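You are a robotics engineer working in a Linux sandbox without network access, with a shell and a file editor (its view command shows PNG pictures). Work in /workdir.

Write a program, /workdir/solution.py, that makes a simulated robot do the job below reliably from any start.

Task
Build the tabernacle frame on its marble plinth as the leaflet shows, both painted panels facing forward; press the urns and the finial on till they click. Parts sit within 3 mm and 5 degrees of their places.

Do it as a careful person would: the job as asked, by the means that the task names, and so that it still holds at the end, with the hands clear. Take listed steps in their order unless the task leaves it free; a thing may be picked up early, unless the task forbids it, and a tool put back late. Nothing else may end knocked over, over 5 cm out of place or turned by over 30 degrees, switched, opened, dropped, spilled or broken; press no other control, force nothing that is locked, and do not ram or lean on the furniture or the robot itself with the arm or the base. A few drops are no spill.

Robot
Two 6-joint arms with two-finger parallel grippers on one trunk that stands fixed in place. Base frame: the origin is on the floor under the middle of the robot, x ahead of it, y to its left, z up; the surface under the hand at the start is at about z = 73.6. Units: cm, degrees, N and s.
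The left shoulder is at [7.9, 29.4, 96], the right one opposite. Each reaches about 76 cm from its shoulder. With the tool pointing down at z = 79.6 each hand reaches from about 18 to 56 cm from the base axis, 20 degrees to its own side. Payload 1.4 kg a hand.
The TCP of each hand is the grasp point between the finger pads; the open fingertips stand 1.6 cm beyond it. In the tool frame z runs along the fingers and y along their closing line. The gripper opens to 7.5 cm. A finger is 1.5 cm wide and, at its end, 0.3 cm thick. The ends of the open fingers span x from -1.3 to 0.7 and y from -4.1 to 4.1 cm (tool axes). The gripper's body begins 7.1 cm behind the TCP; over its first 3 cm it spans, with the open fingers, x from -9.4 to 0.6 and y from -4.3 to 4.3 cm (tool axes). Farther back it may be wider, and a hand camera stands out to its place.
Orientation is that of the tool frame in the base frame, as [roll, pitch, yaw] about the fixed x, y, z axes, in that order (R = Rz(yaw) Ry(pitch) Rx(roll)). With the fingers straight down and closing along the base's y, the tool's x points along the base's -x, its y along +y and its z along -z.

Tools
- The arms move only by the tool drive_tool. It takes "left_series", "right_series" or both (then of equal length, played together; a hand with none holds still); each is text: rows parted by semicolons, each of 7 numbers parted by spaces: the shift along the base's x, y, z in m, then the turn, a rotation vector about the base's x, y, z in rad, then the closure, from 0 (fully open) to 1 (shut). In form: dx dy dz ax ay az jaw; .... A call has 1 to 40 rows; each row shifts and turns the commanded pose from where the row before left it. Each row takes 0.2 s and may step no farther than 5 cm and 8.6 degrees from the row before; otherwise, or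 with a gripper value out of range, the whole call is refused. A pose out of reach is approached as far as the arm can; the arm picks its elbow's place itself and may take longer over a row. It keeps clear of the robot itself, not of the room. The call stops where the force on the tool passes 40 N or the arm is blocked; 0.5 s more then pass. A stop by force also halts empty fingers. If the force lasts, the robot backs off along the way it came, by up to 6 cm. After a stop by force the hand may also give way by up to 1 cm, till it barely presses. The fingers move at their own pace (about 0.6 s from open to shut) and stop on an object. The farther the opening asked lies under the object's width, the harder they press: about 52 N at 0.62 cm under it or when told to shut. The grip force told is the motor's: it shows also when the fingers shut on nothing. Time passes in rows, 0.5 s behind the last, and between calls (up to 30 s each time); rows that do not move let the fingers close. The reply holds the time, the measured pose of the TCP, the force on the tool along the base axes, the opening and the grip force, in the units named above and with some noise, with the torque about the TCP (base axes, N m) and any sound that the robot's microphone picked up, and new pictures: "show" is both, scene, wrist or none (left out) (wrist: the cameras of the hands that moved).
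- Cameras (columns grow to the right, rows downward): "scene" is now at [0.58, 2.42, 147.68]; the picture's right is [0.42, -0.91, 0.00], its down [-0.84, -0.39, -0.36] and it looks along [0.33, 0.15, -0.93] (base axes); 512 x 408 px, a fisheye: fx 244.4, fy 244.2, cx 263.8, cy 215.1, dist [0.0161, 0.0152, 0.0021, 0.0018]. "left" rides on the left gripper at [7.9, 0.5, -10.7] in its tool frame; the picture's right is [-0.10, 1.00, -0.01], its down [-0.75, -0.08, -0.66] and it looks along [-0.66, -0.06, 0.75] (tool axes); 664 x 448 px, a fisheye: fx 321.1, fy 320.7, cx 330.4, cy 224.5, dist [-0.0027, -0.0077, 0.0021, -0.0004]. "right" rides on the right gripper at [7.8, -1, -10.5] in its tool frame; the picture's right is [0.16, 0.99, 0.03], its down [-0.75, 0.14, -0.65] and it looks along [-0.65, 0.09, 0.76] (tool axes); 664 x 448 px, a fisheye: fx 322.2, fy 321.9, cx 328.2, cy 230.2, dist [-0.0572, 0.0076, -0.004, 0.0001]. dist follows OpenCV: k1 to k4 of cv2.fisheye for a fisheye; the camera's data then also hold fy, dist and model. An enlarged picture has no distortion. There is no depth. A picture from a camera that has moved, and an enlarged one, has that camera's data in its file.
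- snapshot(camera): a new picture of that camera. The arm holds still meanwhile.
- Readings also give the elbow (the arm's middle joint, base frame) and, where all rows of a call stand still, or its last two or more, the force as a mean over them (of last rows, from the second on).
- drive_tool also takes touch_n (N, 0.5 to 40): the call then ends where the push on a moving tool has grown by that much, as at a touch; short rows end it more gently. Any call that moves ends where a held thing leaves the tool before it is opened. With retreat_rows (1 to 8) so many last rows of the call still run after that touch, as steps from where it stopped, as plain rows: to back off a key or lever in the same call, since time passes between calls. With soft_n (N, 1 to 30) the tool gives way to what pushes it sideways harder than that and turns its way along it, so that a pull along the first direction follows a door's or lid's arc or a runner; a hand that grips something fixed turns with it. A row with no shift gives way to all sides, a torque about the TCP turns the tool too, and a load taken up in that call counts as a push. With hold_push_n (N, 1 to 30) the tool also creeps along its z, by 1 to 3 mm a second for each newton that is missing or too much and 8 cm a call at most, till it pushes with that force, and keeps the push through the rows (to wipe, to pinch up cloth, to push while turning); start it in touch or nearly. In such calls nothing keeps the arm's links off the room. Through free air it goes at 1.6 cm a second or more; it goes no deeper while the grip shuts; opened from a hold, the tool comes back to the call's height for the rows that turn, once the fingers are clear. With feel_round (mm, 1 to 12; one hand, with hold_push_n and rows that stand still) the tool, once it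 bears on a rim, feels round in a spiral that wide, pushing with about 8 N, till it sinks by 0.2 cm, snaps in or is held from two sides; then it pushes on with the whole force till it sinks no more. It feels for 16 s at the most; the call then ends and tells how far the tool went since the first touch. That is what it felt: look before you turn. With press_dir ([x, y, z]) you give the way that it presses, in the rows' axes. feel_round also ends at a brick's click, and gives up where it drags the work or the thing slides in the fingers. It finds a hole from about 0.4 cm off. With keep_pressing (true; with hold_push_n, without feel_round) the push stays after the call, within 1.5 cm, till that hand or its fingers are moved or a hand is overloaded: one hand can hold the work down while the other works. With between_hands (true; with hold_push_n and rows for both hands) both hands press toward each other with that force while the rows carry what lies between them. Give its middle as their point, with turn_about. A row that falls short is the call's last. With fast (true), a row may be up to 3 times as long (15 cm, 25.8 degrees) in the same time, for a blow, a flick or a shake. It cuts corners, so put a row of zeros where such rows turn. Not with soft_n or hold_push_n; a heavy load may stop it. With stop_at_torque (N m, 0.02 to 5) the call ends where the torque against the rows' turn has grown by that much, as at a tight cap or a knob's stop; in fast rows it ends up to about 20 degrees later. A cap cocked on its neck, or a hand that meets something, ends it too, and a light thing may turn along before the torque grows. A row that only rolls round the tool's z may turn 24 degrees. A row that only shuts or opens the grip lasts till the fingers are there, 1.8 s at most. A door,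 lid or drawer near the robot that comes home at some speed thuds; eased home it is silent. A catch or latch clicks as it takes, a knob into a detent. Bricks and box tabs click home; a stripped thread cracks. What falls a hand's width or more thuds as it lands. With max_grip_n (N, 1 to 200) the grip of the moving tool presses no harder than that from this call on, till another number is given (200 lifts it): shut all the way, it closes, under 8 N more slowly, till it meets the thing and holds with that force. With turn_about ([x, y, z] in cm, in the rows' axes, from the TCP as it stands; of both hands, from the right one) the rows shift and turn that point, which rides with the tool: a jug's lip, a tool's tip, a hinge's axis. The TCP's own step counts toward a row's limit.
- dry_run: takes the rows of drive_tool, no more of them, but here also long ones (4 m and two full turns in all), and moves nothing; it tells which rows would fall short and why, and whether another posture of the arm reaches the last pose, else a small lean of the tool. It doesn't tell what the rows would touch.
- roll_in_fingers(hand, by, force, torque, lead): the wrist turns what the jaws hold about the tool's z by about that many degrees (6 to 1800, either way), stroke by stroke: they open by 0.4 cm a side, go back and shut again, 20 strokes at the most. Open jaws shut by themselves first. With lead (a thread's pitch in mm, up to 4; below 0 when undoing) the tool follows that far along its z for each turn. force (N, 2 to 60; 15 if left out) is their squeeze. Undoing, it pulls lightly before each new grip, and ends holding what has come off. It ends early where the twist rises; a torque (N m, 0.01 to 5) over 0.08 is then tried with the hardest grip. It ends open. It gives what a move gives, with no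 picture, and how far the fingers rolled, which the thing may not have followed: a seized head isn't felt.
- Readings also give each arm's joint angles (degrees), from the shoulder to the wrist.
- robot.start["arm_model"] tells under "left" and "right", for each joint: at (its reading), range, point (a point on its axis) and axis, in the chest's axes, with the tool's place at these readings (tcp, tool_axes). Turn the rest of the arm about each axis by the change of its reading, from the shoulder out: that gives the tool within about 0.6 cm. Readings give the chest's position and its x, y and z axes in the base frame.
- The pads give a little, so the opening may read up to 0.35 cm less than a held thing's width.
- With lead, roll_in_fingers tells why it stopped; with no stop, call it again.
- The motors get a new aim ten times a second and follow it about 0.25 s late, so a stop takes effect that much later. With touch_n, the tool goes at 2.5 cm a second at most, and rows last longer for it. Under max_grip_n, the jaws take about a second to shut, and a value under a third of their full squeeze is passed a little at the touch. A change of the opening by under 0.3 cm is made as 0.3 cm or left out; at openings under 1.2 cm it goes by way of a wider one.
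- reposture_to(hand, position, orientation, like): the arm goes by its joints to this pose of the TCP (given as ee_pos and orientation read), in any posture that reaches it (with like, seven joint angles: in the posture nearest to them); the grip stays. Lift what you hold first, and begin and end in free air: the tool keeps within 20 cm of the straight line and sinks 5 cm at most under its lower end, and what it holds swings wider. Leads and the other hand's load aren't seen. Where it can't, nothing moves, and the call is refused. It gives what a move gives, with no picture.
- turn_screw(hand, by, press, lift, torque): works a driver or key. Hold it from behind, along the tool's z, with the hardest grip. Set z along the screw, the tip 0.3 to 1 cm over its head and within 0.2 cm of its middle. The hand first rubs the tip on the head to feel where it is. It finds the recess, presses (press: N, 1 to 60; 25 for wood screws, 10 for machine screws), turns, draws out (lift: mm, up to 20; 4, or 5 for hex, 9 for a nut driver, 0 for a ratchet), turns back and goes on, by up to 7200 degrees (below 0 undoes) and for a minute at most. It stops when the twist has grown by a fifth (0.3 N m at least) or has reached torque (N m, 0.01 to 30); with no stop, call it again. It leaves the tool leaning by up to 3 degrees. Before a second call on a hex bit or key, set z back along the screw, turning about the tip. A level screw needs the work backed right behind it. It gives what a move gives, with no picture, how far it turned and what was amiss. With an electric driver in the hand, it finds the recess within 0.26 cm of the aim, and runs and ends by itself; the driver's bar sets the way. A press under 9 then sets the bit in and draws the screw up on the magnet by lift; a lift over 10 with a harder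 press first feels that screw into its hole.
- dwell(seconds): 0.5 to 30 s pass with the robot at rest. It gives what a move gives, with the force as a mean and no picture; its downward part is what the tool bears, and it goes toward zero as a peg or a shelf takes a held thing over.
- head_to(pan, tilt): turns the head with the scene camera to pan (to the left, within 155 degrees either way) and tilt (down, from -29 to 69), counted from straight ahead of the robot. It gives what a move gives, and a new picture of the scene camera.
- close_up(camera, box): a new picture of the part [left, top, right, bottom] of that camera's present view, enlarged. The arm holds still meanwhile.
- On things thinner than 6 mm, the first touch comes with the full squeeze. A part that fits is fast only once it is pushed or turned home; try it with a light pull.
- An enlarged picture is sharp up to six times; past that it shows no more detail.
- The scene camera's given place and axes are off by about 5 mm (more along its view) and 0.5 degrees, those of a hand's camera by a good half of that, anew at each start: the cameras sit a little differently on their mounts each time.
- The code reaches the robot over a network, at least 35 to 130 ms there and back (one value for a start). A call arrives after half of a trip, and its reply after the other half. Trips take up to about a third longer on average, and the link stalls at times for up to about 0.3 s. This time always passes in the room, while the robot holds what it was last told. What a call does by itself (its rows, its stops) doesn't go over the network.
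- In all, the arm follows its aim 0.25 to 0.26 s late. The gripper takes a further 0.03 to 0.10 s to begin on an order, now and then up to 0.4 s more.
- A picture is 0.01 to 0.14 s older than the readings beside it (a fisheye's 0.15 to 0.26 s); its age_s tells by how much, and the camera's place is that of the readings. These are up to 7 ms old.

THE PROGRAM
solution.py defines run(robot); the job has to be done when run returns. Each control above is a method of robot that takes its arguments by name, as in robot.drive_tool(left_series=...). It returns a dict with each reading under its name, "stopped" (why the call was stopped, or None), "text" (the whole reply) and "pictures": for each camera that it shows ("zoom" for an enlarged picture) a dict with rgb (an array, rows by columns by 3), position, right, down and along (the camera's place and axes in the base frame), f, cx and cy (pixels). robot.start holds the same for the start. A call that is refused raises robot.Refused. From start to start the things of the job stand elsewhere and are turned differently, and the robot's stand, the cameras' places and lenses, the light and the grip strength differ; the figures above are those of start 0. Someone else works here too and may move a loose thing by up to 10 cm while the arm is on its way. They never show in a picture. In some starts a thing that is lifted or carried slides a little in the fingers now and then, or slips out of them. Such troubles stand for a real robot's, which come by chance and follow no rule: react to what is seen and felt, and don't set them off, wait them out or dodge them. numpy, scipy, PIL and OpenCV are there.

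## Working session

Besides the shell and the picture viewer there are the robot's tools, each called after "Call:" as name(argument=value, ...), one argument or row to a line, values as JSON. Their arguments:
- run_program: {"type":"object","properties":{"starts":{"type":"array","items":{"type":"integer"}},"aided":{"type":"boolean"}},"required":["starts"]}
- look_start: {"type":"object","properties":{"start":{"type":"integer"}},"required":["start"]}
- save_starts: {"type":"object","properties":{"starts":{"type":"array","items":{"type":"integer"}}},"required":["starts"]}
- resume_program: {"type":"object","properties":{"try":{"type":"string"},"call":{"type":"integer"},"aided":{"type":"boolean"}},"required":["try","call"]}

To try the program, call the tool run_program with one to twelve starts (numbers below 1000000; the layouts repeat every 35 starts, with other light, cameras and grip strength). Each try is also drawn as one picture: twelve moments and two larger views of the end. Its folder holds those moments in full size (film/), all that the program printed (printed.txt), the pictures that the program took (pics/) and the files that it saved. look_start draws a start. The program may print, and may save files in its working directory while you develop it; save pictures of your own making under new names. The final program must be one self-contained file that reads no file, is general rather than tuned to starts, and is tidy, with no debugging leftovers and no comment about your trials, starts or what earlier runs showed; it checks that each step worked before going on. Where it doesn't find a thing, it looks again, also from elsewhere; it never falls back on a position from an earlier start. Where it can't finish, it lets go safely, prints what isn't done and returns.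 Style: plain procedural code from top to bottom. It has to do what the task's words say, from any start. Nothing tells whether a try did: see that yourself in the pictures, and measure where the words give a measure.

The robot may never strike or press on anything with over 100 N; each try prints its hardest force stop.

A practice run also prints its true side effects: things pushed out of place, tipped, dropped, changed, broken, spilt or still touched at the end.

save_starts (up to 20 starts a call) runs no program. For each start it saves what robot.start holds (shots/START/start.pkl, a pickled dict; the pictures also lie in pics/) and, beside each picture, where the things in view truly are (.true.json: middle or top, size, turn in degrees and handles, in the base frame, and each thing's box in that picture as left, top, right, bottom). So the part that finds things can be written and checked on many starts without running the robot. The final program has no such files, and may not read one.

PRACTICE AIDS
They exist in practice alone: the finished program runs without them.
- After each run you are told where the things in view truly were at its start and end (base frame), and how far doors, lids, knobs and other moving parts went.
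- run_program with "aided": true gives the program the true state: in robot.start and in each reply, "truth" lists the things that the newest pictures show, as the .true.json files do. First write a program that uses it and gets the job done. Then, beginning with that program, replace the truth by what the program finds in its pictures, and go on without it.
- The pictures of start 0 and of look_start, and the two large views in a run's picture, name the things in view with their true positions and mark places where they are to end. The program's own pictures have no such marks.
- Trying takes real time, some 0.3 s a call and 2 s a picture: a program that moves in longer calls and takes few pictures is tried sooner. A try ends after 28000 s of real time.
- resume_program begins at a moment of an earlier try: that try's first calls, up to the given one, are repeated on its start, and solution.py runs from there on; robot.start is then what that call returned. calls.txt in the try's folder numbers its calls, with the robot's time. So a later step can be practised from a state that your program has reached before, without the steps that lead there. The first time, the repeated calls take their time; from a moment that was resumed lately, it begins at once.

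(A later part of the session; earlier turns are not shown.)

```bash
cd /workdir && cat src/85_skill.py src/90_run.py
```

```text
# ---------------------------------------------------------------- picking and placing

SHUT = 0.3
LIGHT_GRIP, FULL_GRIP = 5, 200

# Where to try a part on its seat: how far along the line of sight, where the camera is least sure, and across it.
TRIES = [(0, 0), (0.16, 0), (0, 0.15), (-0.16, 0), (0, -0.15), (0.32, 0), (0.16, 0.16), (0.16, -0.16), (-0.32, 0),
         (-0.16, 0.16), (-0.16, -0.16), (0, 0.3), (0, -0.3)]
LOW_ENOUGH = {'capital': 0.7, 'urn': 0.4, 'finial': 0.4}


def fingers(arm):
    return [{'shape': FINGER_SHAPES[side], 'pose': tool_pose(arm) @ shift(side * (arm['width'] / 2 + 0.12) * Y)}
            for side in ENDS]


def see_held(world, arm, view, guesses=()):
    """Find how the part sits in the fingers, and how well its edges fit; unless guessed, a new pose must fit better."""
    part, tool, camera, mount = arm['held'], tool_pose(arm), view['camera'], true_mount(arm)
    things = blockers(world) + fingers(arm)
    views = [dict(view, balls=without_fingers(view['balls']))] + glance(world, part, things)

    def refit(in_hand, handicap):
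        part['pose'], camera['pose'] = tool @ in_hand, tool @ mount
        sliding = [freedom([part], tool[:3, 3], [0.2, 0.1, 0.2], [1, 3, 1], tool[:3, :3])] if handicap else []
        fit(views, [part], things, [camera_freedom(view, part)] + sliding, CLOSE_FIT)
        score = likeness(world, views, part, without(things, part)) - handicap
        return score, agreement(views, [part], things)[0], part['pose'], camera['pose']

    tried = [refit(part['in_hand'], 0), refit(part['in_hand'], 0.04)]
    tried += [refit(guess, 0.04 if k else -0.05) for k, guess in enumerate(guesses)]
    if best(tried)[1] < 0.75:
        slips = [shift([x, 0, z]) @ turn(tilt * Y) for x in (-0.7, 0, 0.7) for z in (-0.6, 0, 0.6, 1.2)
                 for tilt in (-12, 0, 12)] + [turn(end * tilt) for end in ENDS for tilt in (12 * X, 12 * Z, 26 * Y)]
        tried += [refit(slip @ part['in_hand'], 0.11) for slip in slips]
    _, matched, part['pose'], camera['pose'] = best(tried)
    part['in_hand'] = mount @ inverse(camera['pose']) @ part['pose']
    trim_to(arm, camera)
    log('  views', [np.array(agreement([v], [part], things)) for v in views], np.array([t[0] for t in tried[:6]]), len(tried))
    shot(views, world['parts'], part['kind'])
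    if arm['width'] < SHUT:
        raise Setback('the %s has slipped out' % part['kind'])
    return matched


def close_on(world, arm, part, grip, width):
    """Shut the fingers; gives the part's likely poses in them, from squared up by the pads to as askew as it stood.

    A panel that is taken askew gets a light grip at first, as a hard one would wedge it in its rack.
    """
    in_hand = max(inverse(tool_pose(arm)) @ part['pose'] @ symmetries(part['kind']), key=lambda at: np.trace(at @ grip))
    askew = in_hand @ grip
    slant = angle(askew[:3, 1], Y)
    set_opening(world, arm, 0, max_grip_n=LIGHT_GRIP if slant > 5 and part['kind'] in PANELS else FULL_GRIP)
    if not -0.45 < arm['width'] + 0.15 - width < 0.45 + slant / 15:
        raise Setback('the fingers missed the %s' % part['kind'])
    guesses = [shift(-askew[1, 3] * Y) @ turn(share * np.degrees(np.cross(askew[:3, 1], Y))) @ in_hand
               for share in np.linspace(1, 0, int(slant / 5) + 1)]
    part['in_hand'], arm['held'], arm['pressed'] = guesses[0], part, part if part['kind'] in PRESSED else None
    return guesses


def pick_up(world, move):
    """Take a part and lift it; tells whether things still lay as the move was planned for."""
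    part, arm, count = move['part'], move['arm'], len(world['parts'])
    approach = inverse(part['pose']) @ move['tool']
    arm['opening'] = opening_for(move['width'])
    travel_to(world, arm, move['tool'] @ shift(-BACK_OFF * Z))
    view = look(world, arm)
    if not still_there(world, view, part):
        forget(world, part)
    forget_gone(world, view, [other for other in without(loose_parts(world), part)
                              if length(middle_of(other) - eye_of(view)) < 30])
    if world['ghosts']:
        find_parts(world, view)
        if len(world['parts']) < count:
            raise Setback('a part is not where it was')
        world['ghosts'] = []
        return False
    home_in(world, arm, part['pose'] @ approach @ shift(-BACK_OFF * Z), 0.5)
    home_in(world, arm, part['pose'] @ approach @ shift(-0.4 * Z), 0.4)
    still_there(world, look(world, arm), part)
    home_in(world, arm, part['pose'] @ approach, 0.15)
    guesses = close_on(world, arm, part, move['grip'], move['width'])
    lift(world, arm, LIFT)
    set_opening(world, arm, 0, max_grip_n=FULL_GRIP)
    see_held(world, arm, look(world, arm), guesses)
    return True


def lift(world, arm, height):
    """Raise the held part; where it does not come along, leave it."""
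    start = tool_pose(arm)
    targets = np.array([shift(height * Z + back * unit(arm['foot'] - start[:3, 3])) @ start for back in (0, 0.5, 1, 2, 3)])
    try:
        home_in(world, arm, targets[np.minimum(joints_for(arm, targets)[1], 0).argmax()], 0.8)
    except Setback:
        if arm['width'] > SHUT and (tool_pose(arm) - start)[2, 3] < 1:
            let_go(world, arm)
        raise


def lower(world, arm, goal, depth):
    """Let the held part straight down, shaking it where it catches; gives the height at which it stays."""
    part = arm['held']
    height = (part['pose'] - goal)[2, 3]
    tool, lowest = shift(-height * Z) @ tool_pose(arm), 0 if part['kind'] in SLIDE else -0.4
    for _ in range(8):
        aim, before = max(min(height, depth) - 0.8, lowest), min(height, depth - 0.2)
        glide(world, arm, shift(aim * Z) @ tool, 0.4, touching=True)
        log('    low %.2f'%aim, (part['pose'] - goal)[:3, 3], turn_between(goal, part['pose']).round(1), arm['force'].round())
        if max(aim + 0.35, 0.2) < (part['pose'] - goal)[2, 3] < depth - 0.15:
            wiggle(world, arm, shift(aim * Z) @ tool)
            log('    wig     ', (part['pose'] - goal)[:3, 3], turn_between(goal, part['pose']).round(1), arm['force'].round())
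        height = (part['pose'] - goal)[2, 3]
        if aim == lowest or height > before - 0.15:
            break
    return height


def let_go(world, arm):
    glide(world, arm, tool_pose(arm))
    arm['held'] = None
    set_opening(world, arm, opening_for(arm['width']), max_grip_n=FULL_GRIP)
    retreats = np.array([tool_pose(arm) @ shift(-back * Z) for back in np.linspace(BACK_OFF, 0, 10)])
    glide(world, arm, retreats[np.minimum(joints_for(arm, retreats)[1], -1).argmax()])


def touch_down(world, arm, most):
    """Go on downward till the held part is borne, and let go."""
    tool = tool_pose(arm)
    for depth in np.arange(0.9, most, 0.4):
        glide(world, arm, shift(-depth * Z) @ tool, 0.4, touching=True)
        if (tool - tool_pose(arm))[2, 3] < 0.95 * depth - 0.2:
            break
    let_go(world, arm)


def set_down(world, arm, place):
    """Put the held part on the mat."""
    part = arm['held']
    travel_to(world, arm, shift(LIFT * Z) @ place @ inverse(part['in_hand']))
    doubt = 0.6 if see_held(world, arm, look(world, arm)) > 0.55 else 3
    home_in(world, arm, shift(doubt * Z) @ place @ inverse(part['in_hand']), 0.3)
    touch_down(world, arm, doubt + 2)
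    part['pose'] = settled(world, part['shape'], place[:3, :3], middle_of(part))
    if not still_there(world, look(world, arm, [part]), part):
        raise Setback('the %s did not stay where it was put' % part['kind'])


def insert(world, arm, on_plinth, depth, lead_in):
    """Line the held part up over its seat and let it down; where it meets the rim, try a little aside."""
    part, plinth = arm['held'], the_plinth(world)

    def tool_for(offset):
        return shift(offset) @ plinth['pose'] @ on_plinth @ inverse(part['in_hand'])

    def check_grip():
        joints, room = joints_for(arm, approaches(tool_for(0 * Z))[:4])
        apart = arm_gaps(arm, arm_balls(arm, joints, arm['width']), obstacles(world, part), 1)
        if room.min() < -1 or apart.min() < -0.1:
            raise Setback('the grip on the %s no longer suits its seat' % part['kind'])

    def see_both():
        view = look(world, arm)
        if see_held(world, arm, view) < 0.5:
            raise Setback('the %s has turned in the fingers' % part['kind'])
        if not see_frame(world, view):
            raise Setback('the frame is not where it was')
        check_grip()

    check_grip()
    travel_to(world, arm, tool_for(LIFT * Z + lead_in))
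    see_both()
    swoop(world, arm, tool_for((depth + 0.9) * Z + lead_in / 2), lead_in)
    see_both()
    sight = heading((part['pose'] - tool_pose(arm) @ arm['mount'])[:3, 3])
    for count, (along, across) in enumerate(TRIES):
        aside = moved(turn(sight * Z), [along + 0.08 * (part['kind'] in PRESSED), across, 0])
        hover = aside + (depth + 0.45) * Z
        for share in (1, 0.7, 0.5, 0.5):
            swoop(world, arm, between(tool_pose(arm), tool_for(hover), [share])[0], lead_in)
            see_both()
            goal = plinth['pose'] @ on_plinth
            miss = (part['pose'] - goal)[:3, 3] - hover
            log('    hov', aside, miss, turn_between(goal, part['pose']).round(1), 'sight %.0f' % sight)
            if length(miss[:2]) + abs(turn_between(goal, part['pose'])[2]) * part['shape']['size'][0] / 200 < 0.1:
                break
        low_enough = max(LOW_ENOUGH.get(part['kind'], 0.27), min(0.27 + 0.1 * count, depth - 0.35, 0.6))
        if lower(world, arm, goal, depth) < low_enough or part.get('clicked'):
            return
        glide(world, arm, tool_for(hover), 0.5, touching=True)
    raise Setback('the %s does not go onto its seat' % part['kind'])


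def check_seat(world, view, part, home, seat):
    """See whether a part that was let go sits on its seat, is perched on it, or is gone."""
    part['pose'], eye, things, tried = home, view['camera']['pose'], blockers(world), []
    views = [view] + glance(world, part, things)
    rise, lean = seat[3] * world['scale'], np.degrees(min(seat[3] / part['shape']['size'][0], 0.25))
    for height, tilt in ((0, 0), (rise, 0), (rise / 2, lean), (rise / 2, -lean)):
        part['pose'], view['camera']['pose'] = shift(height * Z) @ home @ turn(tilt * Y), eye
        free = freedom([part], part['pose'][:3, 3], *((0.3, 6) if height else ([0.06, 0.06, 0.04], 1)))
        fit(views, [part], things, [free, camera_freedom(view)], CLOSE_FIT[0 if height else 1:])
        tried.append((likeness(world, views, part, without(things, part)) - 0.2 * (height > 0), part['pose']))
    score, part['pose'] = best(tried)
    log('   seen', np.array([t[0] for t in tried]), middle_of(part) - middle_of(dict(part, pose=home)), turn_between(home, part['pose']), len(views))
    shot(views, world['parts'], 'after')
    if agreement(views, [part], things)[1] > 5 * part['shape']['radius']:
        if score < 0.35:
            world['parts'] = without(world['parts'], part)
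            raise Setback('the %s has fallen off' % part['kind'])
        if length(middle_of(part) - moved(home, part['shape']['middle'])) > 0.4 or angle(part['pose'][:3, 2], Z) > 5:
            raise Setback('the %s does not sit right' % part['kind'])
    part['pose'], part['seat'] = home, seat


def seat_part(world, arm, place, seat):
    part, plinth = arm['held'], the_plinth(world)
    on_plinth, slide = inverse(plinth['pose']) @ place, SLIDE.get(part['kind'], 0)
    clear_of_apron = 0.7 * np.sign(seat[1]) * plinth['pose'][:3, 0] * (part['kind'] == 'pedestal')
    try:
        insert(world, arm, on_plinth, seat[3] * world['scale'] - slide, clear_of_apron)
    except Setback as why:
        if arm['width'] > SHUT or length((part['pose'] - place)[:3, 3]) > LIFT + 1:
            glide(world, arm, shift(clear_of_apron) @ tool_pose(arm))
            raise
        print('Over its seat:', why)
    let_go(world, arm)
    check_seat(world, look(world, arm, [part]), part, shift(-slide * Z) @ plinth['pose'] @ on_plinth, seat)


def press_home(world, part):
    """Grip a seated part and push it straight down, harder and harder till it clicks."""
    part['presses'] = part.get('presses', 0) + 1
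    arm, tool, width = plan_press(world, part)
    grip, arm['opening'] = inverse(part['pose']) @ tool, opening_for(width)
    park(world, other_arm(world, arm))
    world['failures'].append(tool)
    travel_to(world, arm, tool @ shift(-BACK_OFF * Z))
    if not see_frame(world, look(world, arm)):
        raise Setback('the frame is not where it was')
    home = part['pose']
    home_in(world, arm, home @ grip, 0.15)
    close_on(world, arm, part, grip, width)
    tool = tool_pose(arm)

    def push(newtons, sunk, touching):
        joints = solve_joints(arm, readings_for(arm, [shift(-depth * Z) @ tool for depth in sunk]))[0]
        lead = np.array(newtons)[:, None] * overdrive(arm, joints, home[:3, 3])
        drive(world, arm, link_poses(arm, joints + lead)[-1], touching)

    try:
        for force in range(6, HARDEST_PUSH + 1, 3):
            push([force - 2, force - 1, force, force, force], [(tool - tool_pose(arm))[2, 3]], True)
            log('    press', force, (part['pose'] - home)[:3, 3], turn_between(tool, tool_pose(arm)).round(1), arm['force'].round(1))
            if part.get('clicked'):
                break
        push(np.linspace(force, 0.5, 10), np.linspace((tool - tool_pose(arm))[2, 3], 0.1, 10), False)
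    finally:
        arm['held'], part['pose'] = None, home
    let_go(world, arm)
    if not part.get('clicked'):
        raise Setback('the %s has not clicked on' % part['kind'])
    world['failures'].pop()


def put_away(world, arm):
    """Put the held part down wherever its present grip allows."""
    part, side = arm['held'], int(arm is world['arms'][1])
    grip = [inverse(part['in_hand'])[None], np.array([arm['width']]), None]
    hanging = turn_between(np.eye(4), DOWN @ part['in_hand'])
    for rest in RESTS[part['kind']] + [hanging]:
        tables = [grip_table(world, part, shift(0.5 * Z) @ at, grip) for at in free_places(world, part, 5, [rest])]
        worth, tool = best([(-np.inf, None)] + [(-costs[side, 0] - grudges(world, tools[side, 0]), tools[side, 0])
                                                for costs, tools in tables])
        if np.isfinite(worth):
            world['failures'].append(tool)
            set_down(world, arm, shift(-0.5 * Z) @ tool @ part['in_hand'])
            world['failures'].pop()
            return
    raise Setback('there is no room to put the %s down' % part['kind'])

# ---------------------------------------------------------------- the job

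def open_seats(world):
    taken = [part['seat'] for part in frame_parts(world)]
    return [seat for step in STEPS for seat in step if seat not in taken]


def unpressed(world):
    return [part for part in frame_parts(world) if part['kind'] in PRESSED and not part.get('clicked')]


def to_press(world):
    return [part for part in unpressed(world) if part.get('presses', 0) < 4]


def advance(world, seat):
    """Make one carry toward filling a seat. A tool pose counts among the failures till its step has worked."""
    kind = seat[0]
    parts = loose_parts(world, kind)
    if not parts or 'plinth' in missing_kinds(world):
        raise Setback('the %s is not in sight' % ('plinth' if parts else kind))
    if kind in PANELS and not parts[0].get('faced'):
        check_face(world, parts[0])
    move = plan_rescue(world) or plan_step(world, seat)
    park(world, other_arm(world, move['arm']))
    world['failures'].append(move['tool'])
    if pick_up(world, move):
        world['failures'][-1] = move['place'] @ move['grip']
        if move['final']:
            seat_part(world, move['arm'], move['place'], seat)
        else:
            set_down(world, move['arm'], move['place'])
    world['failures'].pop()


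def free_hands(world):
    """Put down what a hand still holds, and open and raise a hand that has shut on something else or on nothing."""
    for arm in world['arms']:
        if arm['opening'] == 0:
            glide(world, arm, tool_pose(arm))
            if arm['held'] and arm['width'] > SHUT:
                lift(world, arm, 2.5)
                see_held(world, arm, look(world, arm))
                put_away(world, arm)
            else:
                world['parts'] = without(world['parts'], arm['held'])
                let_go(world, arm)


def attempt(step, *arguments):
    """Do a step, and tell whether it worked."""
    try:
        step(*arguments)
    except (Setback, ValueError) as why:
        print('Setback:', why)
        return False
    return True


def carry_on(world, unsure):
    if unsure:
        free_hands(world)
        take_stock(world)
    if to_press(world):
        press_home(world, to_press(world)[0])
    elif open_seats(world):
        advance(world, open_seats(world)[0])


def work_left(world):
    return 2 * len(open_seats(world)) + len(to_press(world))


def build(world):
    """Fill the seats in the leaflet's order. After a setback and at the end, see how things stand."""
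    least_left, fruitless, unsure = work_left(world), 0, bool(missing_kinds(world))
    while fruitless < 14:
        last_look = not work_left(world)
        unsure = not attempt(carry_on, world, unsure or last_look)
        if last_look and not unsure and not work_left(world):
            return
        fruitless = 0 if work_left(world) < least_left else fruitless + 1 + unsure
        least_left = min(work_left(world), least_left)


def withdraw(world):
    """Leave the hands empty and clear of the work."""
    any(attempt(free_hands, world) for _ in range(3))
    for arm in world['arms']:
        if arm['held']:
            attempt(touch_down, world, arm, (tool_pose(arm) - world['table']['pose'])[2, 3])
        any(attempt(park, world, arm) for _ in range(2))


def run(robot):
    world = {'robot': robot, 'arms': [make_arm(robot.start, name) for name in ('left', 'right')], 'parts': [],
             'ghosts': [], 'failures': [], 'rearward': X, 'chance': np.random.default_rng(0)}
    raised = all(attempt(follow, world, arm, [arm['joints'], PARKED]) for arm in world['arms'])
    if raised and any(attempt(get_bearings, world, pan) for pan in (5, -3, 13)):
        build(world)
        withdraw(world)
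    undone = ['the %s is not in place' % seat[0] for seat in open_seats(world)]
    undone += ['the %s has not clicked on' % part['kind'] for part in unpressed(world)]
    print('Not done: ' + '; '.join(undone) if undone else 'The frame is built.')
```

```bash
cd /workdir && cat src/65_move.py src/70_look.py
```

```text
# ---------------------------------------------------------------- moving

PARKED = np.array([16.0, -35, 75, 50, 90, 0])
CM_PER_DEGREE = np.array([0.8, 0.8, 0.7, 0.4, 0.3, 0.2])


class Setback(Exception):
    """A step did not work; the message says why."""


def other_arm(world, arm):
    return without(world['arms'], arm)[0]


def present_balls(arm):
    return arm_balls(arm, arm['joints'], arm['width'])


def robot_balls(world):
    return np.vstack([present_balls(arm) for arm in world['arms']])


def obstacles(world, *ignored):
    return without(blockers(world) + world['room'] + world['ghosts'], *ignored)


def arm_gaps(arm, balls, things, most):
    """The distance of each ball beyond the shoulder from the things; the camera's also from its own arm."""
    found = gaps(balls[:, 3:], things, most)
    to_camera = length(balls[:, :15, :3] - balls[:, -1:, :3]) - balls[:, :15, 3] - balls[:, -1:, 3]
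    found[:, -1] = np.minimum(found[:, -1], to_camera.min(1))
    return found


def clearance(world, arm, joints, most):
    held = arm['held']
    balls = arm_balls(arm, joints, max(arm['width'], arm['opening']))
    if held:
        points = np.vstack([held['shape']['edges'][::5, :3], held['shape']['skin'][::13, :3]])
        load = placed_balls(true_links(arm, joints)[-1] @ held['in_hand'], table(points, 0.1))
        balls = np.concatenate([balls[:, :-1], load, balls[:, -1:]], 1)
    return np.minimum(arm_gaps(arm, balls, obstacles(world, held), most).min(1),
                      ball_gaps(balls, present_balls(other_arm(world, arm)), most + 2).min(1) - 2)


def waypoints(world, arm, ends):
    """Joint angles that a path might pass: back and up from its ends, then at random ever wider around it."""
    tools, chance, count = true_links(arm, ends)[-1], world['chance'], 500
    retreats = np.vstack([shift(up * Z) @ tools @ shift(-back * Z) for back in (0, 3, 7, 13) for up in (0, 3, 7, 13)])
    scattered = ends[0] + np.clip(chance.uniform(-0.3, 1.3, (count, 1)), 0, 1) * (ends[1] - ends[0])
    scattered += chance.normal(size=(count, 6)) * np.linspace(2, 25, count)[:, None] / np.sqrt(CM_PER_DEGREE)
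    joints = np.clip(np.vstack([joints_for(arm, retreats[2:])[0], scattered]),
                     np.maximum(arm['limits'][:, 0] + 3, [-90, -90, arm['crook'] + 12, -90, 20, -180]),
                     np.minimum(arm['limits'][:, 1] - 3, [120, 120, 170, 90, 160, 180]))
    return joints[wrist_reach(arm, joints) > 7]


def joint_distances(first, second):
    return cdist(np.atleast_2d(first) * CM_PER_DEGREE, np.atleast_2d(second) * CM_PER_DEGREE)


def joint_line(a, b):
    return np.linspace(a, b, int(joint_distances(a, b)[0, 0] / 1.2) + 3)


def shortest_path(world, arm, nodes, free):
    """A short way from the first node to the second that is free throughout and keeps the hand low."""
    heights = link_poses(arm, nodes)[-1][:, 2, 3] - world['mat']['pose'][2, 3]
    costs, checked = (joint_distances(nodes, nodes) + 5) * (1 + np.add.outer(heights, heights) / 100), set()
    for _ in range(len(nodes)):
        total, before = dijkstra(costs, indices=0, return_predecessors=True)
        if np.isinf(total[1]):
            break
        route = [1]
        while route[0]:
            route.insert(0, before[route[0]])
        for a, b in (pair for pair in zip(route, route[1:]) if pair not in checked):
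            if not free(joint_line(nodes[a], nodes[b])).all():
                costs[a, b] = costs[b, a] = 0
                break
            checked.add((a, b))
        else:
            return list(nodes[route])
    return None


def winding_path(ends, nodes, free):
    """Any free way between the ends, found by growing a tree of routes from each toward the nodes."""
    trees = [[[end]] for end in ends]

    def grow(tree, node):
        route = tree[joint_distances([route[-1] for route in tree], node).argmin()]
        line = joint_line(route[-1], node)
        count = np.append(free(line), False).argmin()
        tree.append(route + [node if count == len(line) else line[count * 2 // 3]])
        return count == len(line)

    for node, side in itertools.product(nodes, (0, 1)):
        grow(trees[side], node)
        if grow(trees[1 - side], trees[side][-1][-1]):
            route, kept = trees[0][-1] + trees[1][-1][-2::-1], [0]
            while kept[-1] < len(route) - 1:
                kept.append(max(k for k in range(kept[-1] + 1, len(route))
                                if k == kept[-1] + 1 or free(joint_line(route[kept[-1]], route[k])).all()))
            return [route[k] for k in kept]
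    return None


def plan_path(world, arm, goal, wanted):
    """Joint angles that lead to the goal, with the wanted margin to everything or as much of it as can be had."""
    ends = np.array([arm['joints'], goal])
    at_ends = clearance(world, arm, ends, wanted + 1) - 0.15
    for margin in (wanted, 1.8, 1, 0.4):

        def free(joints):
            needed = (at_ends + margin / 15 * joint_distances(joints, ends)).min(1)
            return clearance(world, arm, joints, margin + 0.1) >= np.minimum(needed, margin)

        nodes = waypoints(world, arm, ends)
        nodes = nodes[free(nodes)]
        path = shortest_path(world, arm, np.vstack([ends, nodes[:120]]), free) or winding_path(ends, nodes, free)
        if path:
            return path
    raise Setback('no clear way for the %s arm' % arm['name'])


def wrist_reach(arm, joints):
    links = link_poses(arm, joints)
    return dot(links[4][..., :3, 3] - arm['foot'], links[0][..., :3, 0])


def between(start, end, shares):
    offset, twist = (end - start)[:3, 3], turn_between(start, end)
    return [shift(share * offset) @ turn(share * twist, start[:3, 3]) @ start for share in shares]


def rows_for(start, end, jaw):
    offset, twist = (end - start)[:3, 3], turn_between(start, end)
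    count = int(max(length(offset) / 4.9, length(twist) / 8.5)) + 1
    return [' '.join('%.6f' % v for v in [*offset / 100 / count, *np.radians(twist) / count, jaw])] * count


def drive(world, arm, readings, touching=False, **options):
    """Command the arm so that, unhindered, it would give these readings.

    The arm's aim is the reading that its command stands for; after a move in free air that is the actual one.
    """
    robot, jaw = world['robot'], 1 - arm['opening'] / FULL_OPENING
    rows = [row for a, b in zip([arm['aim'], *readings], readings) for row in rows_for(a, b, jaw)]
    for first in range(0, len(rows), 40):
        try:
            reply = robot.drive_tool(**{arm['name'] + '_series': '; '.join(rows[first:first + 40])}, **options)
        except robot.Refused as why:
            raise Setback('a move of the %s arm was refused: %s' % (arm['name'], why))
        for each in world['arms']:
            read_arm(each, reply)
        arm['aim'] = readings[-1] if touching and not reply['stopped'] else arm['read']
        sound = re.search('heard:.*(snap|click|pop)', reply['text'])
        if sound and arm['pressed']:
            arm['pressed']['clicked'] = sound[1] != 'pop'
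        if reply['stopped']:
            raise Setback('the %s arm was %s' % (arm['name'], reply['stopped']))


def eased(readings_at, stride, paces=np.ones(9)):
    """Readings along a way given as a function of 0 to 1, with a gentle start and end; paces below 1 slow it."""
    marks = np.linspace(0, 1, len(paces))
    rough = readings_at(marks)
    rows = np.cumsum([0] + [max(length((b - a)[:3, 3]) / stride, length(turn_between(a, b)) / 7, 1e-6) / pace
                            for a, b, pace in zip(rough, rough[1:], np.minimum(paces[1:], paces[:-1]))])
    time = np.linspace(0, 1, int(1.5 * rows[-1]) + 3)[1:]
    return list(readings_at(np.interp(time * time * (3 - 2 * time), rows / rows[-1], marks)))


def follow(world, arm, path):
    """Move by the joints; as they lag unevenly, go slowly where things are near."""
    readings = []
    for a, b in zip(path, path[1:]):
        paces = np.maximum(clearance(world, arm, joint_line(a, b), 6) / 6, 0.33) if 'room' in world else np.ones(9)
        readings += eased(lambda shares: link_poses(arm, a + shares[:, None] * (b - a))[-1],
                          3 if arm['held'] else 4.4, paces)
    drive(world, arm, readings + readings[-1:])


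def travel(world, arm, goal, margin=3):
    arm['trim'] = np.eye(4)
    if np.abs(goal - arm['joints']).max() > 1.5:
        follow(world, arm, plan_path(world, arm, goal, margin))


def travel_to(world, arm, tool):
    arm['trim'] = np.eye(4)
    travel(world, arm, joints_for(arm, tool)[0])


def park(world, arm):
    if np.abs(PARKED - arm['joints']).max() > 6:
        travel(world, arm, PARKED)


def readings_for(arm, tools):
    joints, room = joints_for(arm, np.array([tool_pose(arm), *tools]))
    if room[1:].min() < min(room[0], 0) - 2:
        raise Setback('the %s arm cannot reach that far' % arm['name'])
    return link_poses(arm, joints[1:] + arm['joints'] - joints[0])[-1]


def glide(world, arm, tool, stride=1.5, touching=False):
    """Move the tool on a straight line."""
    start, end = arm['aim'], readings_for(arm, [tool])[0]
    drive(world, arm, eased(lambda shares: between(start, end, shares), stride) + [end, end], touching)


def home_in(world, arm, tool, within):
    """Go to a nearby pose, and make up for what the joints' friction leaves."""
    misses = [(tool - tool_pose(arm))[:3, 3]]
    while length(misses[-1]) > within and len(misses) < (5 if length(misses[-1]) > 0.5 else 4):
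        glide(world, arm, tool)
        misses.append((tool - tool_pose(arm))[:3, 3])
        if len(misses) > 2 and misses[-1] @ unit(misses[-2]) > max(0.8, 0.6 * length(misses[-2])):
            arm['aim'] = shift(sum(misses[1:])) @ arm['aim']
            glide(world, arm, tool_pose(arm))
            raise Setback('the %s hand is held up' % arm['name'])


def swoop(world, arm, tool, aside):
    """Rise to one side, then come straight down to a pose; from there the tool goes on downward without swerving."""
    across, roll = unit(np.cross(Z, tool[:3, 3] - arm['foot'])), -2 * arm['side'] * np.sign(arm['joints'][5] - 45)
    top = shift(2 * Z + aside + np.copysign(0.6, across @ aside + 1e-6) * across) @ tool @ turn(roll * Z)
    rising = [shift(aside + height * Z) @ tool for height in (0.3, 1)]
    sinking = [shift(height * Z + np.clip(height - 0.45, 0, 0.8) * aside) @ tool
               for height in (2, 1.7, 1.3, 0.9, 0.55, 0.3, 0.1, 0, 0)]
    drive(world, arm, readings_for(arm, rising + [top, top] + sinking))


def wiggle(world, arm, tool):
    """Shake the tool about a pose in a narrowing spiral."""
    offsets = np.linspace(0.5, 0, 13)[:, None] * np.resize(compass(4), (13, 3))
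    drive(world, arm, readings_for(arm, [shift(offset) @ tool for offset in [*offsets, 0 * Z]]), touching=True)


def set_opening(world, arm, opening, **options):
    arm['opening'] = float(np.clip(opening, 0, FULL_OPENING))
    drive(world, arm, [arm['aim']] * 3, **options)

# ---------------------------------------------------------------- looking

DOWN = turn(180 * Y)
ATTITUDES = np.array([turn(-tilt * Y) @ turn(swing * X) @ DOWN @ turn(roll * Z) for tilt in range(-15, 91, 15)
                      for swing in range(-50, 51, 25) for roll in range(-100, 101, 25)])


def enlarged(world, name, view, points, least=20):
    """A picture of the square that holds these points in a camera's view."""
    pixels = project(view, points)
    half = min(max(np.ptp(pixels, axis=0).max() / 2, least), view['size'].min() / 2 - 1)
    centre = np.clip((pixels.min(0) + pixels.max(0)) / 2, half, view['size'] - half)
    box = [int(v) for v in (*(centre - half), *(centre + half))]
    return world['robot'].close_up(camera=name, box=box)['pictures']['zoom']


def survey(world, level):
    """The whole work top, in enlarged pictures of the scene camera."""
    spots = [(30, y) for y in (58, 29, 4, -20, -45)] + [(66, y) for y in (56, 23, -8, -40)]
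    tiles = [enlarged(world, 'scene', world['overview'], [(*spot, level)], 55) for spot in spots]
    return make_view(mosaic(tiles), world['scene'], robot_balls(world))


def landmarks(world, *ignored):
    return without(world['parts'] + [world['mat'], world['racks']], *ignored, *(arm['held'] for arm in world['arms']))


def without_fingers(balls):
    return balls[balls[:, 3] > FINGER[:, 3].max()]


def glance(world, part, things):
    """An enlarged view of a part from the scene camera, in a list that is empty if the part is hidden."""
    camera, balls, middle = dict(world['scene']), without_fingers(robot_balls(world)), middle_of(part)
    if seen_contour(dict(world['overview'], balls=balls), part, things)[2].sum() < 20:
        return []
    around = middle + (part['shape']['radius'] + 3) * compass(4) @ camera['pose'][:3, :3].T
    view = make_view(mosaic([enlarged(world, 'scene', world['overview'], around, 35)], 1200), camera, balls)
    fit([view], landmarks(world, part), things, [freedom([camera], middle, 0.1, 0.1)], (0.15, 0.1, 0.07, 0.04))
    return [view]


def locate_hand(world, arm, picture, ignored=()):
    """Find where a hand's camera truly was, from the known things in its picture, and learn from that."""
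    arm['trim'] = np.eye(4)
    joints = solve_joints(arm, camera_pose(picture) @ inverse(arm['mount']))[0]
    expected = true_links(arm, joints)[-1] @ true_mount(arm)
    camera = {'grey': arm['grey']}
    view, own_balls = make_view(picture, camera), arm_balls(arm, joints, arm['width'])
    targets, things = landmarks(world, *ignored), blockers(world)

    def put_camera(at):
        camera['pose'] = at
        view['balls'] = np.vstack([placed_balls(at @ inverse(expected), own_balls),
                                   present_balls(other_arm(world, arm))])

    least_doubt, tried = max(1.2 * 0.6 ** len(arm['sightings']), 0.2), [(0.55, expected, np.eye(6))]
    for doubt, swings in ((least_doubt, (9, 3) if least_doubt > 0.2 else ()), (0.6, ()), (0.8, (5, 2))):
        put_camera(expected)
        for degrees in swings:
            swing_into_line(view, targets, things, degrees * doubt)
            put_camera(camera['pose'])
        free = freedom([camera], eye_of(view), 1.5 * doubt, 3 * doubt)
        spreads = np.geomspace(1.5 * doubt, 0.05, 10 if doubt > 0.2 else 6)
        certainty = inverse(fit([view], targets, things, [free], spreads)) - 0.999 * np.eye(6)
        noise = 4 * free['basis'] @ inverse(certainty) @ free['basis'].T
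        matched, shown = agreement([view], targets, things)
        tried.append((matched * (shown > 100) - 0.03 * (doubt != least_doubt), camera['pose'], noise))
        if best(tried)[0] > 0.72:
            break
    view['matched'], seen, noise = best(tried)
    model_noise = np.diag(np.repeat([0.6, 0.016], 3) * least_doubt) ** 2
    belief = model_noise @ inverse(model_noise + noise)
    step = belief @ np.append((seen - expected)[:3, 3], np.radians(turn_between(expected, seen)))
    put_camera(shift(step[:3]) @ turn(np.degrees(step[3:]), expected[:3, 3]) @ expected)
    view['play'] = np.linalg.cholesky(belief @ noise)
    if seen is not expected:
        weight = inverse(np.linalg.cholesky(noise + np.diag(np.repeat([0.04, 0.0015], 3) ** 2)))
        arm['sightings'].append({'pose': seen, 'joints': joints, 'weight': weight})
        calibrate(arm)
    return view


def camera_freedom(view, *riders):
    """The play that is left in the pose of a hand's camera."""
    return {'members': [view['camera'], *riders], 'centre': eye_of(view), 'basis': view['play']}


def look(world, arm, ignored=()):
    """A view from a hand; afterwards the hand's pose agrees with it."""
    picture = world['robot'].snapshot(camera=arm['name'])['pictures'][arm['name']]
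    view = locate_hand(world, arm, picture, ignored)
    arm['read'] = camera_pose(picture) @ inverse(arm['mount'])
    arm['joints'] = solve_joints(arm, arm['read'])[0]
    trim_to(arm, view['camera'])
    return view


def trim_to(arm, camera):
    arm['trim'] = camera['pose'] @ inverse(tool_pose(arm) @ true_mount(arm)) @ arm['trim']
    carry_along(arm)


def viewpoint(world, arm, points, distances, cost, margin=2.0, ignored=()):
    """The cheapest joint angles from which the hand's camera shows the points, with that cost."""
    centre, mount = points.mean(0), true_mount(arm)
    tools = shift(centre) @ turn(heading(centre - arm['foot']) * Z) @ ATTITUDES
    tools = np.vstack([tools @ shift(-moved(mount, far * unit(Z - 0.3 * Y))) for far in distances])
    joints, room = joints_for(arm, tools)
    usable = (room > 8) & (wrist_reach(arm, joints) > 10)
    joints, eyes = joints[usable], (tools[usable] @ mount)[:, :3, 3]
    costs, found = cost(joints, eyes), [(np.inf, None)]
    for k in np.argsort(costs):
        if costs[k] > found[-1][0]:
            break
        balls = np.vstack([arm_balls(arm, joints[k], arm['width']), present_balls(other_arm(world, arm))])
        total = costs[k] + 10 * hidden(eyes[k], points, without(blockers(world), *ignored), balls).mean()
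        if total < found[-1][0] and clearance(world, arm, joints[[k]], margin + 1) > margin:
            found.append((total, joints[k]))
    return found[-1]


def learn_arm(world, arm):
    """Look at the parts from several unlike postures, to learn how the arm differs from its readings."""
    for _ in range(12):
        if len(arm['sightings']) >= 7:
            return
        middles = np.array([middle_of(part) for part in world['parts']])
        known = np.array([s['joints'] for s in arm['sightings']] + [arm['joints']])
        step = 45 + 20 * len(arm['sightings'])

        def novelty(joints, eyes):
            return np.abs(cdist(joints * [2, 1, 1, 1, 1, 0.6], known * [2, 1, 1, 1, 1, 0.6]).min(1) - step) / 10

        spots = moved(world['mat']['pose'], [(x, -10, 3) for x in (-28, -10, 10, 28)])
        spots = [spot for spot in spots if (length(middles - spot) < 22).sum() > 2]
        cost, joints = min((viewpoint(world, arm, spot[None], (26, 33, 40), novelty, 3.5) for spot in spots),
                           key=lambda entry: entry[0])
        if joints is None:
            break
        travel(world, arm, joints, 3.5)
        look(world, arm)
    raise Setback('the %s hand cannot find its bearings' % arm['name'])


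def learn_scale(world):
    """The pictures leave the size of the world open; the arms' known lengths settle it."""
    eye = world['scene']['pose'][:3, 3]

    def misses(values):
        grown = [[dict(s, pose=shift(values[0] * (s['pose'][:3, 3] - eye)) @ s['pose']) for s in arm['sightings']]
                 for arm in world['arms']]
        return np.concatenate([values[:1] / 0.02, *map(misfits, world['arms'], values[1:].reshape(2, -1), grown)])

    for arm in world['arms']:
        arm['trim'] = np.eye(4)
    guess = np.concatenate([[0], *(arm['errors'] for arm in world['arms'])])
    rescale(world, 1 + least_squares(misses, guess, x_scale='jac', ftol=1e-4).x[0])
    for arm in world['arms']:
        calibrate(arm)
```

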